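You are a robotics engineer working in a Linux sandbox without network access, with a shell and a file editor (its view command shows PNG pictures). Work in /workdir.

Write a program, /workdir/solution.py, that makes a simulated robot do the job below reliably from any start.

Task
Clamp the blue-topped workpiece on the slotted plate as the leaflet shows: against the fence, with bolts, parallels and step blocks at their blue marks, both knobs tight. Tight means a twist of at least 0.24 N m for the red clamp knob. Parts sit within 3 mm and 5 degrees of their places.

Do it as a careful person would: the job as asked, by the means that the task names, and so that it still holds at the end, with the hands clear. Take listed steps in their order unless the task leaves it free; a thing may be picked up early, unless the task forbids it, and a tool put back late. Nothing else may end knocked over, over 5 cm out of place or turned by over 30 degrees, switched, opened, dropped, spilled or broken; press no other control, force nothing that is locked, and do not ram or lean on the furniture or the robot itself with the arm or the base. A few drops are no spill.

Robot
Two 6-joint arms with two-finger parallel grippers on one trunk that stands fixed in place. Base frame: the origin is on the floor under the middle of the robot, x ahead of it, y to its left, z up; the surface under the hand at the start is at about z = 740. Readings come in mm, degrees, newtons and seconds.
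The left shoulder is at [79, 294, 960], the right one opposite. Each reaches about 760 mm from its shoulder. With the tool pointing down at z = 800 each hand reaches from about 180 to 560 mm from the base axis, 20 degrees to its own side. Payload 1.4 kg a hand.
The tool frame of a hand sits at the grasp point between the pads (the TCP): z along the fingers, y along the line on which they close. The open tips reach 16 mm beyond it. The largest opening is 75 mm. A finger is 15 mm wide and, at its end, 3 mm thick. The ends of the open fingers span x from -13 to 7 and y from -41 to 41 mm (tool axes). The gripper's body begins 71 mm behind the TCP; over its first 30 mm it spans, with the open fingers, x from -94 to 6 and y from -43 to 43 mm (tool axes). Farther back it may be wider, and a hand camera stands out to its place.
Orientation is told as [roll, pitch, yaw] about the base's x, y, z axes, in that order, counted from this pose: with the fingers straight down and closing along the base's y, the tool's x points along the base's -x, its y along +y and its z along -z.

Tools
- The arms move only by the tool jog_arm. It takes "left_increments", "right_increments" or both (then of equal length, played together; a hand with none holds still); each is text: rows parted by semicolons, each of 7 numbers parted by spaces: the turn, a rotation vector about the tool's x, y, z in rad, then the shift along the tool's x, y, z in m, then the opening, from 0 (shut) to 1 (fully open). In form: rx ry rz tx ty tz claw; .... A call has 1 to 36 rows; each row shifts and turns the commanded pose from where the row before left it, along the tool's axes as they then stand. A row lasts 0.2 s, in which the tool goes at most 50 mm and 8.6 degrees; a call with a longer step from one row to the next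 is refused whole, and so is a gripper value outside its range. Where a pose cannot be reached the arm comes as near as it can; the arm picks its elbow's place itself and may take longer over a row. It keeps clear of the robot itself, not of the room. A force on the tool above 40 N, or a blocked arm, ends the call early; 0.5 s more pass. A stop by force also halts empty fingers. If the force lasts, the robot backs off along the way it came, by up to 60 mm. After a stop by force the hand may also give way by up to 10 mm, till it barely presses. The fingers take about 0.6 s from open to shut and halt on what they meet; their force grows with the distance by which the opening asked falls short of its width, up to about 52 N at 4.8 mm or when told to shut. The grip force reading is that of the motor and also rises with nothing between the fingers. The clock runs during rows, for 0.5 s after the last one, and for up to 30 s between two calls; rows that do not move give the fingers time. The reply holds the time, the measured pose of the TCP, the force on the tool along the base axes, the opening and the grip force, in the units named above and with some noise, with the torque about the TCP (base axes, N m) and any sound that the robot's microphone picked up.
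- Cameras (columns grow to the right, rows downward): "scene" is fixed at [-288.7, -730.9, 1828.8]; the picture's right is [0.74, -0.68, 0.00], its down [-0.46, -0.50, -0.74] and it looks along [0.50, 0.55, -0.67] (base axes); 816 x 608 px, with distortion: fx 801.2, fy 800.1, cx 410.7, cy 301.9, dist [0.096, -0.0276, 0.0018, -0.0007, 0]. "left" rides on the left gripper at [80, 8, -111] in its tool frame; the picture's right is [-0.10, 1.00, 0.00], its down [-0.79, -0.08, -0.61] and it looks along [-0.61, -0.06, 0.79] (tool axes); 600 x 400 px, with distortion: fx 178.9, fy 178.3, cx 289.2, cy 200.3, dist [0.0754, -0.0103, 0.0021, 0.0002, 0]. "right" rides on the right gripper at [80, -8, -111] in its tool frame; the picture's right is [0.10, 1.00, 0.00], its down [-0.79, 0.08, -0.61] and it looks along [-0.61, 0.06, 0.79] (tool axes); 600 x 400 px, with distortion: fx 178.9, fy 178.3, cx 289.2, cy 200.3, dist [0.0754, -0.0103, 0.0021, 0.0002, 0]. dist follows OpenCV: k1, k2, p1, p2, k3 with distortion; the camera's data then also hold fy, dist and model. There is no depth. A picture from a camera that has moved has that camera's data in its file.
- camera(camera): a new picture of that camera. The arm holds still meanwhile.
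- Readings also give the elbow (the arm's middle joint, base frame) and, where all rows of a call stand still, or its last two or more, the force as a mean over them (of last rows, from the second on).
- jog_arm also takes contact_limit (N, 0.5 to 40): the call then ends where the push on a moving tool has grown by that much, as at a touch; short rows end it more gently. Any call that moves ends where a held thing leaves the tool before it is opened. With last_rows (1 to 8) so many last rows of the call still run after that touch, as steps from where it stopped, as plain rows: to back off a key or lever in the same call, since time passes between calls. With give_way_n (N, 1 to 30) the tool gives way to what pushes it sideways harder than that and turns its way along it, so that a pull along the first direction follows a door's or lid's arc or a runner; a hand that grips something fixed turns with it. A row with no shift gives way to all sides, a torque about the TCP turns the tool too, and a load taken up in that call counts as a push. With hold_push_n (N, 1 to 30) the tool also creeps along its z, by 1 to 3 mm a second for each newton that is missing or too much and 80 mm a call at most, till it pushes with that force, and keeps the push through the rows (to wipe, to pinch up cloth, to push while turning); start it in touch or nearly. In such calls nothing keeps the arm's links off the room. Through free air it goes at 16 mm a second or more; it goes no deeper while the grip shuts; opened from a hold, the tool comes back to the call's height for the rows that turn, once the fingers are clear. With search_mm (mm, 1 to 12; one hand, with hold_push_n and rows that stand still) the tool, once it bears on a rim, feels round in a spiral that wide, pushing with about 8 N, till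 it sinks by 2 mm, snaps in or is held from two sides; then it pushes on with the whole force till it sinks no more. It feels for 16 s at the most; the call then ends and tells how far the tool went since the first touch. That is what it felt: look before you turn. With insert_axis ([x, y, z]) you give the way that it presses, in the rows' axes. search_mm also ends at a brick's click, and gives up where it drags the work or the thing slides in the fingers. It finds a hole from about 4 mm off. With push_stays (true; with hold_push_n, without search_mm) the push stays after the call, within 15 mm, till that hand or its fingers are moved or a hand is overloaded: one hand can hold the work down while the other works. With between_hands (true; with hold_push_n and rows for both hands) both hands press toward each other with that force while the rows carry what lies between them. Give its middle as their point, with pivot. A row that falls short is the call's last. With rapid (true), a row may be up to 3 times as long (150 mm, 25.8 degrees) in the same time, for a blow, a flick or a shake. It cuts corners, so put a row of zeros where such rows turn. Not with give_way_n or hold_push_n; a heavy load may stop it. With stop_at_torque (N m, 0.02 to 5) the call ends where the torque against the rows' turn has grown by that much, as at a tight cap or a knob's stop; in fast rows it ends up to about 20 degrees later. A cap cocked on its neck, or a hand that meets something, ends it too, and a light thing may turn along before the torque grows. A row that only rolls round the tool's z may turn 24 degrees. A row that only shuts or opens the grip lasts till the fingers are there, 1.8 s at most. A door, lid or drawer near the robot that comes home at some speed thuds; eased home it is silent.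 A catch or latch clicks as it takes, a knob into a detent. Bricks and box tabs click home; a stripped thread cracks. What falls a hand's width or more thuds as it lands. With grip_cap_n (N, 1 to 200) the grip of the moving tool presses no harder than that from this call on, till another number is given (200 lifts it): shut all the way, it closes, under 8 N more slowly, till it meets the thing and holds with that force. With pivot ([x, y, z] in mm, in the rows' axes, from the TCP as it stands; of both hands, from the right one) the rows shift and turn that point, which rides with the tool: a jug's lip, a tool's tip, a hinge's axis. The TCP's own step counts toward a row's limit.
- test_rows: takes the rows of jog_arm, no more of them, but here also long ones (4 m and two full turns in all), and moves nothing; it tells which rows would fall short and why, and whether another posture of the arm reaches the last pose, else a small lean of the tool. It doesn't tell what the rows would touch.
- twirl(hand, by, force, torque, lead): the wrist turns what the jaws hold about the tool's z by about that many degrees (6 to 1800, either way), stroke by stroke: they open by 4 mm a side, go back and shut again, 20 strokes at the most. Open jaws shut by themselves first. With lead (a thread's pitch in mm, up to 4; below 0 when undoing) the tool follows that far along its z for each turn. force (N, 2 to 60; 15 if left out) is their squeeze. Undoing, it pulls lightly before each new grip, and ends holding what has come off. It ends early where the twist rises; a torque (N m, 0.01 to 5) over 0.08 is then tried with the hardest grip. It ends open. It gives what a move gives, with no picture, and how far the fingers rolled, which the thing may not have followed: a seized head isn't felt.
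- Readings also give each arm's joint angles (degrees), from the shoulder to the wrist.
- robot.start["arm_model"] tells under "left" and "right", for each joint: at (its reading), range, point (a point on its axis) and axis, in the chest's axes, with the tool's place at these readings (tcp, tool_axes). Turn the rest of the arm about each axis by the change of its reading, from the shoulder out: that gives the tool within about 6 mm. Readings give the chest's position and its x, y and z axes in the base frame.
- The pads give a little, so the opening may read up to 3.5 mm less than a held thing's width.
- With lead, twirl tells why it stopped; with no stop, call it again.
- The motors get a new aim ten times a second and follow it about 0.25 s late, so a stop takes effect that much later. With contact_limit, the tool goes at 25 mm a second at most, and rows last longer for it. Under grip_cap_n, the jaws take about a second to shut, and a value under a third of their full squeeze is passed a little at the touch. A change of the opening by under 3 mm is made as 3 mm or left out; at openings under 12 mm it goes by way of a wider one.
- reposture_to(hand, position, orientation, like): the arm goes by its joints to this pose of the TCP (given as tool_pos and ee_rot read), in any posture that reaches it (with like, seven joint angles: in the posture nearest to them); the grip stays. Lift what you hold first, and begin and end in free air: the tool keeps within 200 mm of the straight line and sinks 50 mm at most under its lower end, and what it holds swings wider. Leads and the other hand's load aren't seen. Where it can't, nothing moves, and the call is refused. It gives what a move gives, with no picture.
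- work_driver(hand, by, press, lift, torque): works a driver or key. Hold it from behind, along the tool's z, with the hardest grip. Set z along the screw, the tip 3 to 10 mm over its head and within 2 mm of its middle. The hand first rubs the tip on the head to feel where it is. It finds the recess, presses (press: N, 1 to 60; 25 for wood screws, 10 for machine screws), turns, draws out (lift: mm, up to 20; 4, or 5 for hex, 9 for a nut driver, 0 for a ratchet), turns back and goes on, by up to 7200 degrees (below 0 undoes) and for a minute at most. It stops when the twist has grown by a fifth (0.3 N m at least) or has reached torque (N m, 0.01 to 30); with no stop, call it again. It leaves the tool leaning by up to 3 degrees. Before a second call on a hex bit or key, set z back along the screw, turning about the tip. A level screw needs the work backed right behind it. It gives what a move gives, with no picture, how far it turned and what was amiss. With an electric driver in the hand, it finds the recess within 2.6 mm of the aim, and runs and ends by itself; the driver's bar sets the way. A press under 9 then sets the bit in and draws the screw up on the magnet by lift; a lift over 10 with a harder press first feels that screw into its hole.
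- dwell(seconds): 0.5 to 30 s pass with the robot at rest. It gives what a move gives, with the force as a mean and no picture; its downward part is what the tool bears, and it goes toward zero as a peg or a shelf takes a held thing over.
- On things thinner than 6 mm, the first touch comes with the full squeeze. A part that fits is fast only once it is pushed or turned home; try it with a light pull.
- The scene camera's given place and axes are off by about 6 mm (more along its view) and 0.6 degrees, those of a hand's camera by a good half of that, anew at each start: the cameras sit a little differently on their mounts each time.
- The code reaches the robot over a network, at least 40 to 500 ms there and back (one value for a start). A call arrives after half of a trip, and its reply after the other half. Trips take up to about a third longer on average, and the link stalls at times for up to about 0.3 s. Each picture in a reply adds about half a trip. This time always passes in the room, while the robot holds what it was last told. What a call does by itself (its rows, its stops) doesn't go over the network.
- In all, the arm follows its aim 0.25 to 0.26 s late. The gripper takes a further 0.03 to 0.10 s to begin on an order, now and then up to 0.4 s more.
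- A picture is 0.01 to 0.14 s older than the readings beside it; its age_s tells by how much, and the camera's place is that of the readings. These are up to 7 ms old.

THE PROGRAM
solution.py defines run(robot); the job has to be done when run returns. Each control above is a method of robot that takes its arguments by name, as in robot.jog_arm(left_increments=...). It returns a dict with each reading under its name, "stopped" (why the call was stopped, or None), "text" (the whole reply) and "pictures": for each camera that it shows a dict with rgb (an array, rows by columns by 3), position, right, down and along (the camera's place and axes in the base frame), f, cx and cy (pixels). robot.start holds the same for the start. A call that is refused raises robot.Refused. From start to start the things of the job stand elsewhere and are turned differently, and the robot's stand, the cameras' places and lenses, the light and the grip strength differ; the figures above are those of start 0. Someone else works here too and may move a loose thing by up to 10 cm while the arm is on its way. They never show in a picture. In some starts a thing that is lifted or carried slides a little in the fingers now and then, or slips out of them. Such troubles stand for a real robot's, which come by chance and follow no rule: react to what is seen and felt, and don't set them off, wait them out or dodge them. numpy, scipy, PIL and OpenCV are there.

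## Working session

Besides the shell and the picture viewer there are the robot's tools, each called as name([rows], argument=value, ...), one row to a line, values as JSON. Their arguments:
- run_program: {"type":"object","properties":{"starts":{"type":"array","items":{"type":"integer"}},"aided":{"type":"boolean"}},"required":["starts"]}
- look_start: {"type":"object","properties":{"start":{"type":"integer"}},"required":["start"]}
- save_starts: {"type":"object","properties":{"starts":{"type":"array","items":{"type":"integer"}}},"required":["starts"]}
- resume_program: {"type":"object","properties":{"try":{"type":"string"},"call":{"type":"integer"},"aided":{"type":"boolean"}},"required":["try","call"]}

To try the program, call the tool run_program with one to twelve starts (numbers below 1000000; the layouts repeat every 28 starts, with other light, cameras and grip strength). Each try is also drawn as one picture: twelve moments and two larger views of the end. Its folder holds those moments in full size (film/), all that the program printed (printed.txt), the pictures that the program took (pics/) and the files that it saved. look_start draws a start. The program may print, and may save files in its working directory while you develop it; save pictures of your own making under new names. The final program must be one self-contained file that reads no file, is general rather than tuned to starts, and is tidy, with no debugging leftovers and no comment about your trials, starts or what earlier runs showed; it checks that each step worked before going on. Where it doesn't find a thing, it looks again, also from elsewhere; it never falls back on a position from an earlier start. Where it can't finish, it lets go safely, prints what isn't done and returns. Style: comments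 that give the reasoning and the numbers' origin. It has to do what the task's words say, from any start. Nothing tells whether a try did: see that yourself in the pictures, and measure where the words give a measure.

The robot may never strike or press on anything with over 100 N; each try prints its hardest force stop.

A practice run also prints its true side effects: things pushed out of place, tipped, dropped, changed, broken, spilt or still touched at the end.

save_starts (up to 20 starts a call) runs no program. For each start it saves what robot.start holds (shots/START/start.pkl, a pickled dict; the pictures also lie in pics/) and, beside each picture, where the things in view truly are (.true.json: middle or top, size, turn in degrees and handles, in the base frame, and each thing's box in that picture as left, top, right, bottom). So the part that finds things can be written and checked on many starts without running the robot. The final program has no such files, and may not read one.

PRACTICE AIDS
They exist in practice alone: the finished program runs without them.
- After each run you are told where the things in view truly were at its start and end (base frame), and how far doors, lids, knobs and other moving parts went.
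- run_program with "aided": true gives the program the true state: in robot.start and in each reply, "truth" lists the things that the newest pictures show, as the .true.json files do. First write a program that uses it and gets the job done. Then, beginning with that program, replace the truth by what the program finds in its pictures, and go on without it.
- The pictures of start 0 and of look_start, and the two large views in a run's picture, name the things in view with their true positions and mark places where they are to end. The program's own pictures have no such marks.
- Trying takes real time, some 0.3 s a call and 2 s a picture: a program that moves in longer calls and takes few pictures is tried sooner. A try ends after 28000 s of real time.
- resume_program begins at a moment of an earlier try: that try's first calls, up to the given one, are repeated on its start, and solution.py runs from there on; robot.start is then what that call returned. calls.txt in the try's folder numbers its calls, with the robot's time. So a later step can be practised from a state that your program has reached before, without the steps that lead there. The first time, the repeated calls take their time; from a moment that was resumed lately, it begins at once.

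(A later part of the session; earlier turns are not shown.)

View /workdir/tmp/m1.png

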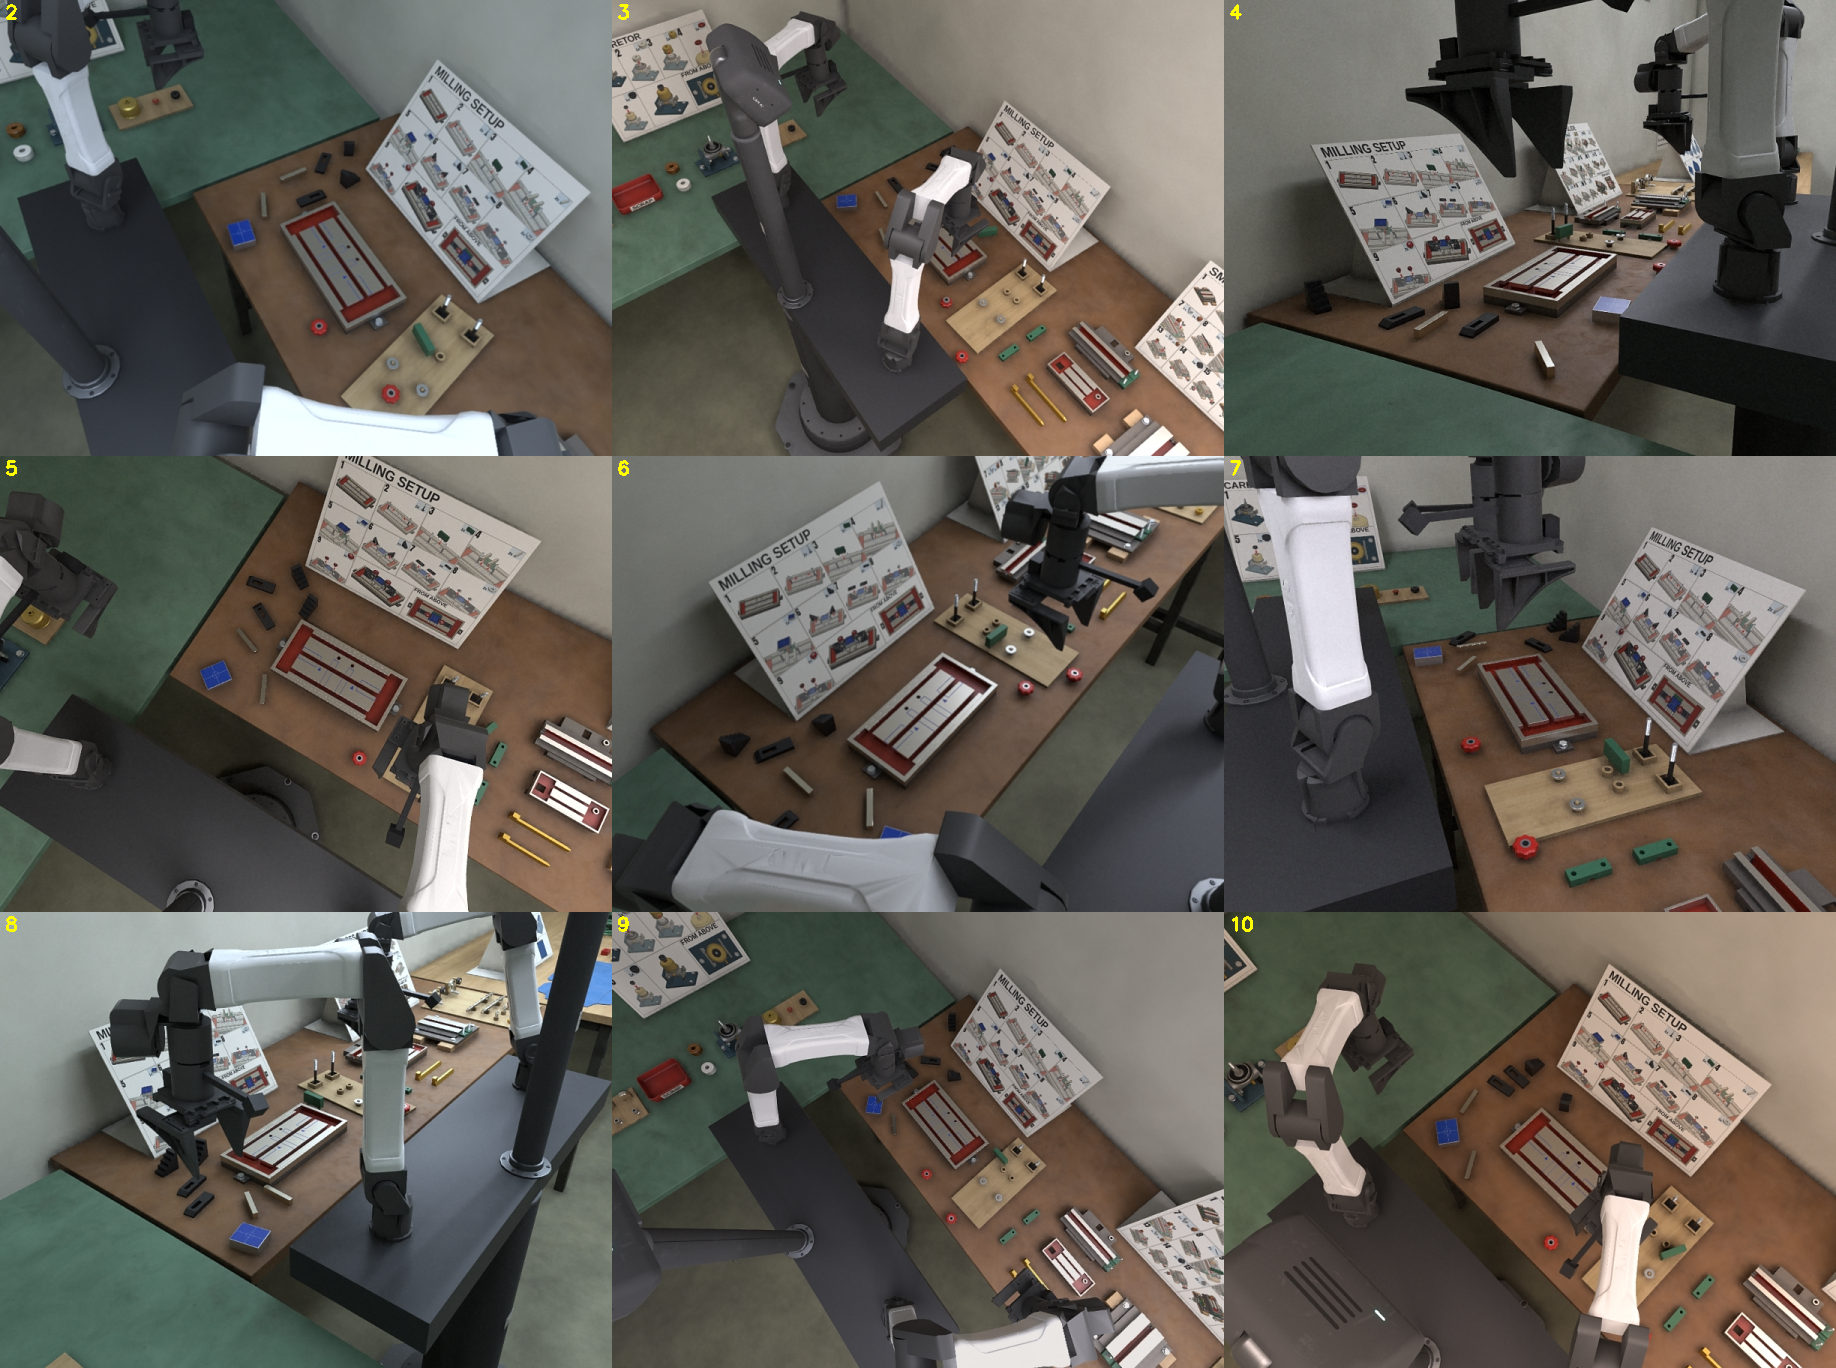

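View /workdir/tmp/m2.png

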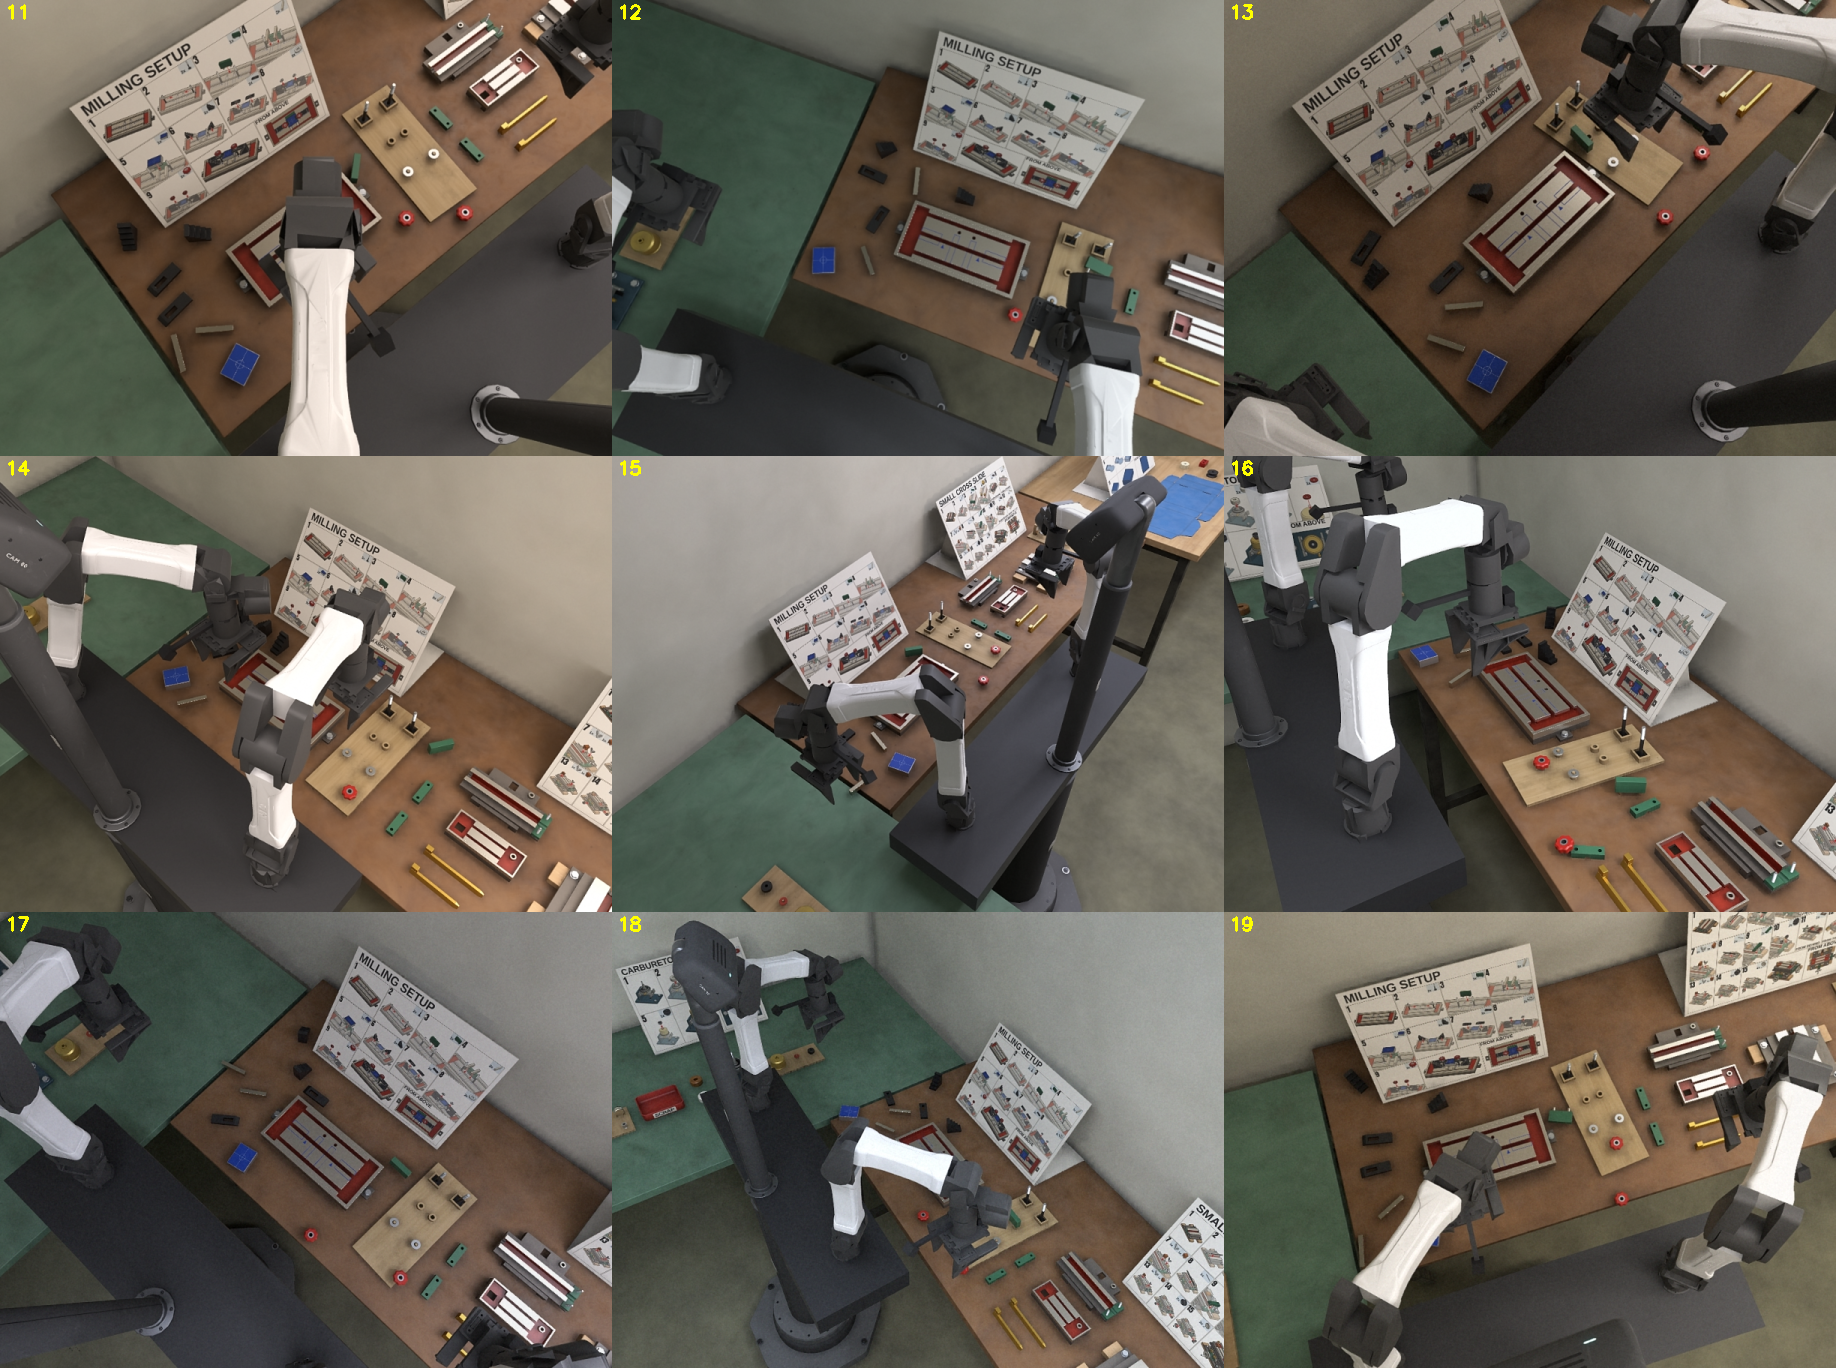

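```bash
cd /workdir; cat > tab.py <<'E'
import json,pickle,numpy as np
for s in range(28):
    th={}
    for c in ('scene','left','right'):
        for t in json.load(open(f'shots/{s}/pics/000_{c}.true.json'))['things']:
            th[(t['name'],tuple(t['centre']))]=t
    d=pickle.load(open(f'shots/{s}/start.pkl','rb'))
    print('==',s,'L',d['left_tool_pos'],'R',d['right_tool_pos'],'chest',d['chest position'],'scene',d['pictures']['scene']['position'],d['pictures']['scene']['f'],d['pictures']['left']['f'],d['pictures']['right']['f'])
    out=[]
    for (n,c),t in sorted(th.items()):
        out.append(f"{n.split()[-1][:5]}({c[0]:.0f},{c[1]:.0f},{t['foot_top_z'][0]:.0f};{t['yaw']:.0f}{'' if t['tilt']==0 else ' T%d'%t['tilt']})")
    print('  ',' '.join(out))
E
python3 tab.py; python3 - <<'E'
import json,glob
S=set()
for f in glob.glob('/workdir/shots/*/pics/*.true.json'):
    for t in json.load(open(f))['things']:
        S.add((t['name'],tuple(t['size']),tuple(sorted(t.keys()))))
for s in sorted(S):print(s)
E
```

```text
== 0 L [338.3, 204.3, 965.3] R [279.7, -439.6, 990.9] chest [-0.0, -0.0, 960.2] scene [-288.7 -730.9 1828.8] 801.2 178.9 178.9
   workp(262,321,740;96) strip(323,-498,740;0) knob(253,-9,740;-31) knob(317,-272,748;178) strip(273,-486,740;0) paral(271,242,740;72) paral(352,281,740;-173) bolt(529,-294,748;-93) bolt(532,-226,748;-93) fence(513,-128,740;-157) clamp(409,266,740;-82) clamp(538,216,740;-94) block(543,124,740;83) block(645,345,740;-131) washe(379,-286,757;-93) washe(382,-218,757;-93)
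== 1 L [249.6, 478.0, 963.7] R [274.6, -447.2, 963.9] chest [0.1, -0.2, 959.9] scene [ 128.2 -487.  1659.5] 722.9 178.9 178.9
   workp(292,365,740;-88) strip(373,-448,740;0) knob(291,-142,740;-163) knob(296,-272,740;35) strip(323,-436,740;0) paral(381,279,740;-87) paral(401,373,740;-160) bolt(585,-193,748;-91) bolt(586,-125,748;-91) fence(597,-270,740;64) clamp(586,256,740;-54) clamp(606,343,740;-91) block(669,318,740;-158) block(672,385,740;18) washe(435,-190,757;-91) washe(436,-122,757;-91)
== 2 L [254.3, 475.9, 1023.1] R [271.9, -449.6, 998.3] chest [0.1, -0.2, 960.1] scene [ 105.1 -448.3 1692.7] 695.5 178.9 178.9
   workp(299,210,740;-100) strip(373,-498,740;0) knob(339,-68,740;119) knob(386,-243,748;121) strip(323,-486,740;0) paral(378,260,740;-23) paral(483,313,740;91) bolt(567,-158,748;-74) bolt(585,-223,748;-74) fence(494,-191,750;-97) clamp(489,231,740;179) clamp(570,319,740;-136) block(597,235,740;-172) block(649,330,740;-121) washe(422,-198,757;-74) washe(440,-264,757;-74)
== 3 L [277.1, 443.2, 1012.9] R [301.0, -145.5, 966.0] chest [0.0, 0.0, 960.0] scene [-275.4 -850.3 2160.8] 801.2 178.9 178.9
   cap(330,-405,740;0) workp(262,272,740;-30) board(409,-289,740;-86) knob(223,-346,740;-57) knob(292,-193,740;-67 T180) paral(275,88,740;-17) paral(353,219,740;-7) bolt(517,-248,748;-86) bolt(521,-316,748;-86) fence(531,-80,740;153) clamp(429,250,740;-95) clamp(578,231,740;-60) block(497,155,740;91) block(645,259,740;-64) washe(367,-257,757;-86) washe(371,-325,757;-86)
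== 4 L [232.7, 494.3, 1024.7] R [287.0, -425.9, 962.3] chest [0.2, 0.1, 960.0] scene [  10.   879.9 1071.6] 656.0 178.9 178.9
   workp(257,184,740;-82) strip(323,-448,740;0) knob(240,-55,740;-57) knob(259,-245,740;-137) strip(273,-436,740;0) paral(284,367,740;-139) paral(481,353,740;3) bolt(535,-246,748;-93) bolt(539,-178,748;-93) fence(506,-172,748;78) clamp(420,315,740;-91) clamp(545,347,740;-100) block(518,260,740;134) block(701,373,740;-20) washe(385,-238,757;-93) washe(389,-170,757;-93)
== 5 L [284.1, 430.8, 1001.7] R [331.8, -213.4, 965.7] chest [0.1, -0.1, 960.1] scene [ 256.   -81.6 1807.1] 613.7 178.9 178.9
   cap(430,-405,740;0) workp(354,234,740;146) board(500,-272,740;-90) knob(358,-146,740;-98) knob(378,-267,748;37) paral(383,123,740;-63) paral(463,219,740;-20) bolt(610,-306,748;-90) bolt(610,-238,748;-90) fence(550,-355,740;161) clamp(537,219,740;-118) clamp(602,268,740;-80) block(607,135,740;-7) block(662,191,740;60) washe(460,-306,757;-90) washe(460,-238,757;-90)
== 6 L [288.8, 425.1, 963.0] R [322.5, -226.4, 965.6] chest [0.1, 0.0, 960.1] scene [  94.5  439.  1611.6] 743.3 178.9 178.9
   workp(369,172,740;22) bowl(260,615,748;0) knob(332,-334,740;177) knob(389,-242,740;-172) washe(330,615,757;0) paral(450,150,740;-137) paral(584,190,740;-93) bolt(617,-379,748;-91) bolt(618,-311,748;-91) fence(509,-311,748;-96) clamp(546,270,740;89) clamp(671,172,740;-113) block(641,75,740;173) block(733,207,740;105) washe(467,-376,757;-91) washe(468,-308,757;-91)
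== 7 L [318.9, 95.6, 966.2] R [284.5, -173.7, 1016.5] chest [0.0, -0.0, 959.8] scene [ 119.7 -773.2 1265.4] 673.8 178.9 178.9
   cap(330,-405,740;0) workp(246,243,740;174) board(400,-272,740;-90) knob(254,-113,740;171) knob(268,-348,740;118) paral(317,170,740;-45) paral(350,257,740;-91) bolt(510,-306,748;-90) bolt(510,-238,748;-90) fence(455,-243,748;92) clamp(341,316,740;37) clamp(500,218,740;113) block(579,296,740;6) block(584,229,740;-43) washe(360,-306,757;-90) washe(360,-238,757;-90)
== 8 L [244.7, 485.3, 1028.1] R [317.5, -100.8, 965.9] chest [0.1, -0.1, 960.1] scene [-285.4  967.9 1518.7] 801.2 178.9 178.9
   cap(380,-305,740;0) workp(306,373,740;-167) board(455,-198,740;-97) knob(304,-91,740;152) knob(311,-196,748;94) paral(349,242,740;-92) paral(372,299,740;-123) bolt(560,-244,748;-97) bolt(568,-176,748;-97) fence(511,-93,740;176) clamp(458,356,740;-81) clamp(515,322,740;-80) block(574,247,740;-73) block(600,315,740;-91) washe(411,-227,757;-97) washe(419,-159,757;-97)
== 9 L [349.9, 189.2, 965.9] R [269.7, -457.4, 963.7] chest [-0.1, -0.1, 960.0] scene [ 230.3 -195.7 1840.9] 453.0 178.9 178.9
   workp(356,236,740;45) strip(423,-498,740;0) knob(327,-211,740;135) knob(351,-57,740;-36) strip(373,-486,740;0) paral(368,141,740;-33) paral(451,246,740;-83) bolt(627,-173,748;-86) bolt(632,-241,748;-86) fence(572,-158,738;-94 T13) clamp(532,274,740;-86) clamp(612,255,740;137) block(637,155,740;150) block(760,321,740;55) washe(477,-183,757;-86) washe(482,-251,757;-86)
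== 10 L [242.5, 489.0, 963.4] R [323.9, -84.3, 965.7] chest [0.0, -0.1, 960.0] scene [  97.8 -166.4 2088.5] 801.2 178.9 178.9
   cap(380,-305,740;0) workp(321,348,740;-125) board(450,-172,740;-90) knob(307,-279,740;-137) knob(307,-10,740;123) paral(305,250,740;-58) paral(411,372,740;105) bolt(560,-206,748;-90) bolt(560,-138,748;-90) fence(477,-211,748;-24) clamp(498,352,740;-82) clamp(543,343,740;-90) block(579,207,740;-149) block(593,329,740;180) washe(410,-206,757;-90) washe(410,-138,757;-90)
== 11 L [250.4, 107.0, 1018.0] R [271.9, -449.9, 988.2] chest [0.0, -0.1, 959.9] scene [ 174.1  220.6 1759.5] 693.8 178.9 178.9
   workp(282,286,740;-65) strip(323,-498,740;0) knob(237,-243,740;-69) knob(301,-144,740;164) strip(273,-486,740;0) paral(364,286,740;145) paral(371,362,740;-109) bolt(520,-288,748;-93) bolt(524,-220,748;-93) fence(446,-131,740;-47) clamp(444,323,740;-81) clamp(505,307,740;-79) block(536,201,740;56) block(614,313,740;-35) washe(371,-280,757;-93) washe(374,-212,757;-93)
== 12 L [292.6, 420.7, 1008.0] R [305.0, -249.4, 987.1] chest [0.1, 0.0, 960.1] scene [ 251.9  -48.1 1836. ] 629.5 178.9 178.9
   workp(362,228,740;-158) board(500,-322,740;-90) bowl(260,615,748;0) knob(361,-462,740;50) knob(402,-221,740;-112) washe(330,615,757;0) paral(398,134,740;131) paral(621,98,740;-75) bolt(610,-356,748;-90) bolt(610,-288,748;-90) fence(568,-364,748;-96 T90) clamp(501,152,740;168) clamp(602,207,740;-94) block(623,-27,740;97) block(674,197,740;140) washe(460,-288,757;-90)
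== 13 L [286.4, 425.9, 986.5] R [320.5, -224.3, 965.0] chest [-0.0, 0.0, 960.0] scene [ 120.   232.3 1760.6] 736.6 178.9 178.9
   workp(265,211,740;-73) board(426,-287,740;-85) nut(285,615,748;0) knob(230,-239,740;-121) knob(269,-401,740;75) paral(354,230,740;-64) paral(382,161,740;-40) bolt(532,-243,748;-85) bolt(538,-311,748;-85) fence(462,-245,748;-6) clamp(449,145,740;93) clamp(604,216,740;-73) block(531,-21,740;-160) block(545,240,740;-87) washe(383,-257,757;-85) washe(389,-324,757;-85)
== 14 L [269.9, 45.7, 965.8] R [314.3, -237.1, 1021.5] chest [0.0, -0.1, 959.9] scene [-175.5 -606.2 1944.7] 801.2 178.9 178.9
   cap(330,-405,740;0) workp(281,230,740;146) board(426,-259,740;-92) knob(249,-127,740;122) knob(313,-290,748;-92) paral(259,150,740;-122) paral(389,289,740;-20) bolt(535,-297,748;-92) bolt(537,-229,748;-92) fence(537,-374,740;145) clamp(424,207,740;150) clamp(498,271,740;-86) block(523,108,740;-3) block(538,184,740;-86) washe(385,-292,757;-92) washe(388,-224,757;-92)
== 15 L [273.8, 451.2, 963.2] R [253.5, -476.4, 963.5] chest [-0.2, 0.1, 960.0] scene [-322.5  945.6 2101.1] 801.2 178.9 178.9
   workp(310,210,740;-164) strip(373,-548,740;0) knob(312,-188,740;176) knob(354,-318,748;-36) strip(323,-536,740;0) paral(356,327,740;172) paral(411,190,740;73) bolt(586,-273,748;-88) bolt(588,-341,748;-88) fence(555,-148,740;51) clamp(499,239,740;-92) clamp(595,260,740;-86) block(568,106,740;168) block(673,249,740;71) washe(436,-279,757;-88) washe(438,-347,757;-88)
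== 16 L [285.1, 435.9, 964.1] R [295.3, -155.0, 1004.1] chest [0.0, 0.1, 960.0] scene [ -21.2 -979.3 1574.8] 801.2 178.9 178.9
   workp(347,264,740;-87) bowl(260,665,748;0) knob(349,-413,738;-19 T13) knob(409,-225,748;113) washe(330,665,757;0) paral(388,133,740;-66) paral(454,231,740;-92) bolt(599,-292,748;-95) bolt(604,-225,748;-95) fence(524,-359,740;150) clamp(542,223,740;-90) clamp(603,226,740;-88) block(617,113,740;107) block(711,261,740;53) washe(449,-279,757;-95) washe(455,-211,757;-95)
== 17 L [267.1, 455.1, 963.5] R [256.6, -467.7, 1009.4] chest [-0.2, 0.1, 960.2] scene [ 197.6 -202.1 1820.1] 593.6 178.9 178.9
   workp(306,124,740;10) strip(373,-548,740;0) knob(280,-128,740;-82) knob(346,-339,748;70) strip(323,-536,740;0) paral(451,229,740;-148) paral(467,318,740;15) bolt(578,-334,748;-95) bolt(583,-266,748;-95) fence(546,-182,740;86) clamp(349,231,740;126) clamp(557,103,740;-87) block(586,177,740;176) block(671,249,740;-150) washe(428,-321,757;-95) washe(434,-254,757;-95)
== 18 L [302.1, 400.6, 963.0] R [209.6, -515.2, 1006.6] chest [0.0, 0.0, 959.9] scene [ -187.3 -1074.4  2158.3] 801.2 178.9 178.9
   workp(316,221,740;-37) bowl(210,565,748;0) nut(335,565,748;0) knob(313,-251,740;174) knob(319,-445,731;-101 T49) washe(280,565,757;0) paral(384,103,740;28) paral(461,142,740;-128) bolt(589,-428,748;-91) bolt(591,-360,748;-91) fence(515,-393,750;-91) clamp(464,223,740;-104) clamp(533,113,740;-117) block(573,-9,740;156) block(631,195,740;28) washe(439,-425,757;-91)
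== 19 L [267.1, 62.6, 965.8] R [247.3, -482.1, 1024.8] chest [-0.2, -0.1, 960.0] scene [  66.     3.4 2128.3] 801.2 178.9 178.9
   workp(314,171,740;-21) strip(373,-548,740;0) knob(256,-270,740;-158) knob(384,-302,748;-168) strip(323,-536,740;0) paral(319,323,740;81) paral(396,239,740;27) bolt(583,-247,748;-84) bolt(590,-315,748;-84) fence(492,-201,740;66 T90) clamp(495,254,740;-92) clamp(567,234,740;-101) block(607,75,740;-82) block(717,246,740;30) washe(434,-263,757;-84) washe(441,-330,757;-84)
== 20 L [310.9, 368.4, 963.6] R [267.3, -291.8, 964.0] chest [0.0, 0.1, 960.0] scene [  89.8   59.2 1795.3] 674.2 178.9 178.9
   workp(204,15,740;166) board(368,-359,740;-89) nut(235,565,748;0) knob(251,-380,748;138) knob(277,-479,738;-94 T12) paral(285,124,740;140) paral(406,124,740;93) bolt(477,-322,748;-89) bolt(479,-390,748;-89) fence(406,-446,740;-12) clamp(390,182,740;-92) clamp(500,87,740;-79) block(473,-20,740;-17) block(557,180,740;-92) washe(327,-326,757;-89) washe(329,-394,757;-89)
== 21 L [293.1, 415.0, 963.8] R [306.5, -247.6, 965.2] chest [0.1, 0.1, 960.0] scene [  -65.  -1285.4  1793.1] 801.2 178.9 178.9
   workp(371,220,740;169) bowl(260,615,748;0) knob(352,-104,740;-152) knob(362,-367,748;-96) washe(330,615,757;0) paral(371,108,740;-72) paral(387,6,740;103) bolt(594,-279,748;-79) bolt(607,-346,748;-79) fence(529,-366,748;32) clamp(544,164,740;-91) clamp(600,194,740;-91) block(634,106,740;76) block(688,200,740;-154) washe(447,-307,757;-79) washe(460,-374,757;-79)
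== 22 L [268.6, 52.6, 965.6] R [293.4, -158.9, 1007.0] chest [-0.2, 0.1, 960.0] scene [ 217.8 -643.5 1555.1] 603.2 178.9 178.9
   cap(330,-455,740;0) workp(266,228,740;-148) board(403,-359,740;-90) knob(263,-99,740;-11) knob(315,-259,740;41) paral(314,121,740;180) paral(356,184,740;158) bolt(513,-393,748;-90) bolt(513,-325,748;-90) fence(442,-229,740;-25) clamp(445,178,740;-81) clamp(510,173,740;81) block(518,65,740;-18) block(631,214,740;-48) washe(363,-393,757;-90) washe(363,-325,757;-90)
== 23 L [297.2, 408.2, 995.3] R [303.7, -250.2, 988.7] chest [0.1, 0.0, 960.1] scene [   70.2 -1047.2  1654.9] 801.2 178.9 178.9
   workp(371,113,740;-60) nut(335,565,748;0) knob(288,-298,740;132 T180) knob(300,-482,740;-12) washe(280,565,757;0) paral(304,174,740;12) paral(450,141,740;-174) bolt(584,-390,748;-92) bolt(587,-322,748;-92) fence(541,-319,748;58) clamp(502,130,740;-87) clamp(570,171,740;-65) block(597,48,740;-109) block(715,158,740;72) washe(434,-385,757;-92) washe(437,-317,757;-92)
== 24 L [311.6, 122.2, 965.9] R [295.5, -154.6, 989.7] chest [-0.2, -0.0, 959.9] scene [ -46.5 -990.6 1499.8] 801.2 178.9 178.9
   cap(330,-405,740;0) workp(266,270,740;-119) board(369,-293,740;-88) knob(233,-349,748;156) knob(275,-185,740;-51 T180) paral(315,187,740;-133) paral(468,308,740;-86) bolt(477,-254,748;-88) bolt(480,-322,748;-88) fence(422,-184,740;85) clamp(385,322,740;57) clamp(513,259,740;-163) block(494,196,740;-96) block(646,264,740;6) washe(328,-261,757;-88) washe(330,-328,757;-88)
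== 25 L [264.7, 63.0, 995.6] R [332.7, -295.0, 965.1] chest [0.0, -0.1, 960.0] scene [  -49.8 -1045.5  1587.1] 801.2 178.9 178.9
   cap(430,-455,740;0) cap(525,-455,740;0) workp(386,238,740;173) knob(382,-233,740;-144) knob(391,-292,740;7) paral(354,42,740;159) paral(476,239,740;176) bolt(685,-319,748;-88) bolt(688,-387,748;-88) fence(649,-379,746;136 T80) clamp(522,152,740;-18) clamp(582,232,740;-83) block(643,-61,740;-21) block(651,169,740;-34) washe(535,-326,757;-88) washe(538,-394,757;-88)
== 26 L [315.2, 113.3, 966.0] R [318.6, -233.8, 987.6] chest [-0.0, 0.1, 960.1] scene [ -49.1  309.7 2077.2] 766.3 178.9 178.9
   cap(280,-405,740;0) workp(246,261,740;-112) board(343,-255,740;-91) knob(197,-381,740;-36) knob(219,-153,740;-18 T180) paral(218,145,740;-130) paral(315,228,740;-1) bolt(452,-292,748;-91) bolt(454,-224,748;-91) fence(537,-327,740;133) clamp(395,243,740;-90) clamp(465,193,740;-86) block(477,116,740;-109) block(500,292,740;-25) washe(302,-289,757;-91) washe(304,-221,757;-91)
== 27 L [271.6, 38.4, 966.1] R [322.4, -226.6, 965.2] chest [-0.2, 0.1, 960.2] scene [  21.6 -906.4 1781.6] 801.2 178.9 178.9
   cap(330,-505,740;0) workp(265,219,740;149) board(411,-395,740;-84) knob(238,-389,740;-51) knob(268,-260,740;-146) paral(316,111,740;-7) paral(474,193,740;82) bolt(517,-349,748;-84) bolt(524,-417,748;-84) fence(485,-267,740;89) clamp(432,116,740;70) clamp(494,113,740;-105) block(526,-20,740;-39) block(553,227,740;91) washe(368,-365,757;-84) washe(375,-433,757;-84)
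('bearing cap', (56.0, 17.0, 12.0), ('box', 'centre', 'foot_top_z', 'name', 'size', 'tilt', 'yaw'))
('bearing cap', (56.0, 17.0, 12.0), ('centre', 'foot_top_z', 'name', 'size', 'tilt', 'yaw'))
('blue-topped workpiece', (60.0, 50.0, 20.0), ('box', 'centre', 'foot_top_z', 'name', 'size', 'tilt', 'yaw'))
('blue-topped workpiece', (60.0, 50.0, 20.0), ('centre', 'foot_top_z', 'name', 'size', 'tilt', 'yaw'))
('clamping kit board', (124.0, 300.0, 24.0), ('box', 'centre', 'foot_top_z', 'name', 'size', 'tilt', 'yaw'))
('float bowl', (52.0, 52.0, 36.0), ('box', 'centre', 'foot_top_z', 'name', 'size', 'tilt', 'yaw'))
('float bowl', (52.0, 52.0, 36.0), ('centre', 'foot_top_z', 'name', 'size', 'tilt', 'yaw'))
('knurled bowl nut', (25.0, 25.0, 15.0), ('box', 'centre', 'foot_top_z', 'name', 'size', 'tilt', 'yaw'))
('knurled bowl nut', (25.0, 25.0, 15.0), ('centre', 'foot_top_z', 'name', 'size', 'tilt', 'yaw'))
('long gib strip', (15.0, 134.0, 22.0), ('box', 'centre', 'foot_top_z', 'name', 'size', 'tilt', 'yaw'))
('long gib strip', (15.0, 134.0, 22.0), ('centre', 'foot_top_z', 'name', 'size', 'tilt', 'yaw'))
('red clamp knob', (31.0, 31.0, 20.0), ('box', 'centre', 'foot_top_z', 'name', 'size', 'tilt', 'yaw'))
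('red clamp knob', (31.0, 31.0, 20.0), ('centre', 'foot_top_z', 'name', 'size', 'tilt', 'yaw'))
('red sealing washer', (18.0, 18.0, 3.0), ('box', 'centre', 'foot_top_z', 'name', 'size', 'tilt', 'yaw'))
('red sealing washer', (18.0, 18.0, 3.0), ('centre', 'foot_top_z', 'name', 'size', 'tilt', 'yaw'))
('short gib strip', (15.0, 110.0, 22.0), ('box', 'centre', 'foot_top_z', 'name', 'size', 'tilt', 'yaw'))
('short gib strip', (15.0, 110.0, 22.0), ('centre', 'foot_top_z', 'name', 'size', 'tilt', 'yaw'))
('short parallel', (10.0, 70.0, 16.0), ('box', 'centre', 'foot_top_z', 'name', 'size', 'tilt', 'yaw'))
('short parallel', (10.0, 70.0, 16.0), ('centre', 'foot_top_z', 'name', 'size', 'tilt', 'yaw'))
('slot bolt', (22.0, 17.0, 78.0), ('box', 'centre', 'foot_top_z', 'name', 'size', 'tilt', 'yaw'))
('slot bolt', (22.0, 17.0, 78.0), ('centre', 'foot_top_z', 'name', 'size', 'tilt', 'yaw'))
('stop fence', (56.0, 14.0, 38.0), ('box', 'centre', 'foot_top_z', 'name', 'size', 'tilt', 'yaw'))
('stop fence', (56.0, 14.0, 38.0), ('centre', 'foot_top_z', 'name', 'size', 'tilt', 'yaw'))
('strap clamp', (70.0, 24.0, 10.0), ('box', 'centre', 'foot_top_z', 'name', 'size', 'tilt', 'yaw'))
('strap clamp', (70.0, 24.0, 10.0), ('centre', 'foot_top_z', 'name', 'size', 'tilt', 'yaw'))
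('tall step block', (45.0, 25.0, 45.0), ('box', 'centre', 'foot_top_z', 'name', 'size', 'tilt', 'yaw'))
('tall step block', (45.0, 25.0, 45.0), ('centre', 'foot_top_z', 'name', 'size', 'tilt', 'yaw'))
('thick washer', (22.0, 22.0, 4.0), ('box', 'centre', 'foot_top_z', 'name', 'size', 'tilt', 'yaw'))
('thick washer', (22.0, 22.0, 4.0), ('centre', 'foot_top_z', 'name', 'size', 'tilt', 'yaw'))
```

```bash
cd /workdir; cat > geo.py <<'E'
import numpy as np, cv2, json, pickle
from scipy.spatial.transform import Rotation as Rot
R0=np.diag([-1.,1,-1])
def rpy2R(r): return Rot.from_euler('xyz',r,degrees=True).as_matrix()@R0
def R2rpy(R): return Rot.from_matrix(R@R0.T).as_euler('xyz',degrees=True)
def camKD(p):
    return np.array([[p['f'],0,p['cx']],[0,p['fy'],p['cy']],[0,0,1.]]),np.array(p['dist'],float)
def camR(p):
    R=np.array([p['right'],p['down'],p['along']],float).T
    u,_,vt=np.linalg.svd(R);return u@vt
def ray(p,uv):
    K,D=camKD(p)
    n=cv2.undistortPointsIter(np.array(uv,float).reshape(-1,1,2),K,D,None,None,(3,50,1e-9)).reshape(-1,2)
    d=np.c_[n,np.ones(len(n))]@camR(p).T
    return d/np.linalg.norm(d,axis=1)[:,None]
def onz(p,uv,z):
    d=ray(p,uv);o=np.array(p['position'],float)
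    return o+d*((z-o[2])/d[:,2])[:,None]
def proj(p,X):
    K,D=camKD(p);X=(np.array(X,float).reshape(-1,3)-p['position'])@camR(p)
    return cv2.projectPoints(X,np.zeros(3),np.zeros(3),K,D)[0].reshape(-1,2)
def load(path):
    p=json.load(open(path[:-4]+'.json'));p['rgb']=cv2.imread(path)[:,:,::-1].copy();return p
E
python3 - <<'E'
from geo import *
p=load('shots/1/pics/000_scene.png')
print(onz(p,[[470,255],[632,445]],740))
print(onz(p,[[331,308],[404,277],[497,400],[418,443]],770))
p=load('shots/0/pics/000_scene.png')
print(onz(p,[[400,254],[548,362]],740))
print(proj(p,[[700,240,1000],[700,240,980],[720,240,1000],[740,260,980]]))
E
```

```text
[[ 674.0186896   251.10646525  740.        ]
 [ 665.55986206 -183.86415193  740.        ]]
[[395.4439551  237.5263404  770.        ]
 [531.65377907 238.52924145 770.        ]
 [528.3511664  -42.05545786 770.        ]
 [393.03879472 -46.0179331  770.        ]]
[[ 605.76849831  279.3502864   740.        ]
 [ 594.9044214  -144.48281751  740.        ]]
[[447.7673349  139.93392882]
 [447.44288453 148.79535807]
 [454.99215636 136.32714537]
 [454.66264175 137.74173669]]
```

```bash
cd /workdir; python3 - <<'E'
from geo import *
p=load('shots/0/pics/000_scene.png')
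for uv,y in (((456,124),279),((622,217),-145)):
    d=ray(p,[uv])[0];o=np.array(p['position']);print(o+d*(y-o[1])/d[1])
p=load('shots/1/pics/000_scene.png')
for uv,y in (((559,108),251),((774,283),-184)):
    d=ray(p,[uv])[0];o=np.array(p['position']);print(o+d*(y-o[1])/d[1])
E
cat > lib0.py <<'E'
import numpy as np, cv2, pickle
from scipy.spatial.transform import Rotation as Rot
R0=np.diag([-1.,1,-1])
def rpy2R(r): return Rot.from_euler('xyz',r,degrees=True).as_matrix()@R0
def R2rpy(R): return Rot.from_matrix(R@R0.T).as_euler('xyz',degrees=True)
np.set_printoptions(precision=1,suppress=True,linewidth=200)
class Arm:
    def __init__(s,robot,side):
        s.r=robot;s.side=side;s.last=robot.start;s.sync();s.g=min(1,robot.start[side+'_grip_width']/75)
    def meas(s):
        return np.array(s.last[s.side+'_tool_pos'],float),rpy2R(s.last[s.side+'_ee_rot'])
    def sync(s): s.p,s.R=s.meas()
    def rows(s,p,R,g,v=40,w=7):
        rv=Rot.from_matrix(s.R.T@R).as_rotvec()
        n=max(1,int(np.ceil(max(np.linalg.norm(p-s.p)/v,np.degrees(np.linalg.norm(rv))/w))))
        out=[];Rk=s.R.copy();dR=Rot.from_rotvec(rv/n).as_matrix()
        for k in range(n):
            t=Rk.T@(p-s.p)/n/1000
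            out.append([*(rv/n),*t,g]);Rk=Rk@dR
        return out
    def jog(s,rows,**kw):
        txt='; '.join(' '.join('%.6f'%x for x in r) for r in rows)
        s.last=s.r.jog_arm(**{s.side+'_increments':txt},**kw);return s.last
    def go(s,p,rpy=None,g=None,v=40,w=7,R=None,**kw):
        p=np.array(p,float)
        if R is None: R=s.R if rpy is None else rpy2R(rpy)
        if g is not None: s.g=g
        rows=s.rows(p,R,s.g,v,w)
        for k in range(0,len(rows),36): s.jog(rows[k:k+36],**kw)
        s.p,s.R=p,R
        m=s.meas()
        print(s.side,'cmd',p,R2rpy(R),'err',m[0]-p,np.degrees(Rot.from_matrix(m[1]@R.T).as_rotvec()),'F',s.last[s.side+'_force'],'w',s.last[s.side+'_grip_width'],s.last['stopped'],'t',s.last['time_s'])
        return s.last
E
cat lib0.py > solution.py; cat >> solution.py <<'E'
def run(robot):
    L=Arm(robot,'left')
    r=L.go([400,150,950],[0,0,0]);print(r['text'],r.keys(),list(r['pictures']))
    robot.camera(camera='left')
    L.go([420,100,860],[0,-20,0]);r=robot.camera(camera='left');print(r['text'],r.keys())
    L.go([560,100,980],[0,-50,0]);robot.camera(camera='left')
    for z,x in ((1000,690),(910,650),(850,610)):
        for y in (220,120,20,-60):
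            L.go([x-20,y,z],[0,-55,0]);robot.camera(camera='left')
        L.go([560,100,980],[0,-50,0])
E
```

```text
[761.88961993 279.         994.56664773]
[ 743.53985969 -145.          999.033905  ]
[821.13897241 251.         994.09837977]
[ 805.99739063 -184.         1005.37774717]
```

```bash
cd /workdir; sed -i 's/L.go(\[x-20,y,z\]/L.go([x,y,z]/' solution.py
```

```text
(no output)
```

run_program(starts=[0])

```text
start 0: the program ran to its end; ended at 41 s after 33 calls; force stops 0; side effects: none; picture: runs/004_start0/film.png
truly, at the start (base frame, mm): stop fence middle [513.0, -128.0, 759.0], turned -157.0 degrees; blue-topped workpiece middle [262.0, 321.0, 750.0], turned 96.0 degrees; slot bolt middle [532.0, -226.0, 787.0], turned -93.0 degrees; short parallel middle [271.0, 242.0, 748.0], turned 72.0 degrees; tall step block middle [543.0, 124.0, 762.0], turned 83.0 degrees; strap clamp middle [409.0, 266.0, 745.0], turned -82.0 degrees; thick washer middle [382.0, -218.0, 759.0], turned -93.0 degrees; slot bolt middle [529.0, -294.0, 787.0], turned -93.0 degrees; short parallel middle [352.0, 281.0, 748.0], turned -173.0 degrees; tall step block middle [645.0, 345.0, 762.0], turned -131.0 degrees; strap clamp middle [538.0, 216.0, 745.0], turned -94.0 degrees; thick washer middle [379.0, -286.0, 759.0], turned -93.0 degrees; red clamp knob middle [253.0, -9.0, 750.0], turned -31.0 degrees; red clamp knob middle [317.0, -272.0, 758.0], turned 178.0 degrees; short gib strip middle [273.0, -486.0, 751.0], turned 0.0 degrees; long gib strip middle [323.0, -498.0, 751.0], turned 0.0 degrees
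truly, at the end (base frame, mm): stop fence middle [513.0, -128.0, 759.0], turned -157.0 degrees; blue-topped workpiece middle [262.0, 321.0, 750.0], turned 96.0 degrees; slot bolt middle [532.0, -226.0, 787.0], turned -93.0 degrees; short parallel middle [271.0, 242.0, 748.0], turned 72.0 degrees; tall step block middle [543.0, 124.0, 762.0], turned 83.0 degrees; strap clamp middle [409.0, 266.0, 745.0], turned -82.0 degrees; thick washer middle [382.0, -218.0, 759.0], turned -93.0 degrees; short parallel middle [352.0, 281.0, 748.0], turned -173.0 degrees; tall step block middle [645.0, 345.0, 762.0], turned -131.0 degrees; strap clamp middle [538.0, 216.0, 745.0], turned -94.0 degrees; thick washer middle [379.0, -286.0, 759.0], turned -93.0 degrees; red clamp knob middle [253.0, -9.0, 750.0], turned -31.0 degrees; red clamp knob middle [317.0, -272.0, 758.0], turned 178.0 degrees; short gib strip middle [273.0, -486.0, 751.0], turned 0.0 degrees; long gib strip middle [323.0, -498.0, 751.0], turned 0.0 degrees; bearing cap middle [330.0, -355.0, 746.0], turned 0.0 degrees
t', 'left_force', 'left_wrist_torque', 'left_grip_width', 'left_gripper_force', 'left_joint angles', 'left_elbow', 'right_tool_pos', 'right_ee_rot', 'right_force', 'right_wrist_torque', 'right_grip_width', 'right_gripper_force', 'right_joint angles', 'right_elbow', "left joints allow a turn about the tool's z of", 'chest position', 'chest axes', 'pictures']) []
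left cmd [420. 100. 860.] [  0. -20.   0.] err [-0.4  1.3 -2.8] [-0.1  0.7 -0.1] F [6.9, -3.7, -0.3] w 75.0 None t 3.6
taken dict_keys(['stopped', 'text', 'taken', 'pictures'])
left cmd [560. 100. 980.] [  0. -50.   0.] err [-4.9  0.1  1.2] [-0.5  0.3 -0.2] F [-4.0, 1.7, -1.3] w 75.0 None t 6.2
left cmd [ 690.  220. 1000.] [  0. -55.   0.] err [-2.7 -1.6  6.3] [-0.1 -0.9  0.5] F [-8.4, 1.7, -1.1] w 75.0 None t 8.9
left cmd [ 690.  120. 1000.] [  0. -55.   0.] err [-1.   0.9 10.5] [-0.6 -1.5 -0.3] F [-9.9, 3.5, -2.8] w 75.0 None t 11.1
left cmd [ 690.   20. 1000.] [  0. -55.   0.] err [-2.9 91.2  1.6] [-0.3 -0.5 -0.3] F [-4.2, 2.7, -1.7] w 75.0 None t 12.9
left cmd [ 690.  -60. 1000.] [  0. -55.   0.] err [ -4.3 166.9   3. ] [-0.3 -0.6 -0.3] F [-2.1, 0.3, 0.2] w 75.0 None t 14.7
left cmd [560. 100. 980.] [  0. -50.   0.] err [  0.5 165.8  -0.4] [-0.1 -0.3  0.2] F [3.2, -0.5, 0.9] w 75.0 None t 17.8
left cmd [650. 220. 910.] [  0. -55.   0.] err [ -6.3 167.3   2.2] [-0.1  0.2  0.2] F [-11.4, -2.0, -0.4] w 75.0 None t 19.8
left cmd [650. 120. 910.] [  0. -55.   0.] err [ -3.4 169.4  -7.6] [ 0.   0.9 -0.2] F [10.3, 0.0, -0.3] w 75.0 None t 22.1
left cmd [650.  20. 910.] [  0. -55.   0.] err [ -3.2 169.1   8.6] [-0.3 -1.1 -0.3] F [-3.9, 1.3, 1.8] w 75.0 None t 24.2
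left cmd [650. -60. 910.] [  0. -55.   0.] err [ -2.2 166.3   6.5] [-0.3 -0.6 -0.5] F [-9.0, 4.9, -1.3] w 75.0 None t 26.3
left cmd [560. 100. 980.] [  0. -50.   0.] err [ -1.4 163.7  -2.9] [-0.1 -0.3  0.3] F [0.9, -0.5, -0.6] w 75.0 None t 28.9
left cmd [610. 220. 850.] [  0. -55.   0.] err [ -6.6 164.9  -0.9] [-0.4  0.6  0.3] F [-7.3, -3.2, 1.3] w 75.0 None t 30.9
left cmd [610. 120. 850.] [  0. -55.   0.] err [ -5.4 168.   -7.6] [-0.2  1.  -0.2] F [7.6, 0.4, -2.5] w 75.0 None t 33.2
left cmd [610.  20. 850.] [  0. -55.   0.] err [ -2.2 168.4   8.6] [-0.5 -1.  -0.2] F [-7.5, 2.1, 0.5] w 75.0 None t 35.5
left cmd [610. -60. 850.] [  0. -55.   0.] err [ -3.4 167.2   6.6] [-0.5 -0.6 -0.2] F [-8.0, 3.9, 0.6] w 75.0 None t 37.6
left cmd [560. 100. 980.] [  0. -50.   0.] err [ -6.2 167.3 -13.2] [0.3 1.1 0.5] F [1.1, -0.9, -2.6] w 75.0 None t 40.5
```

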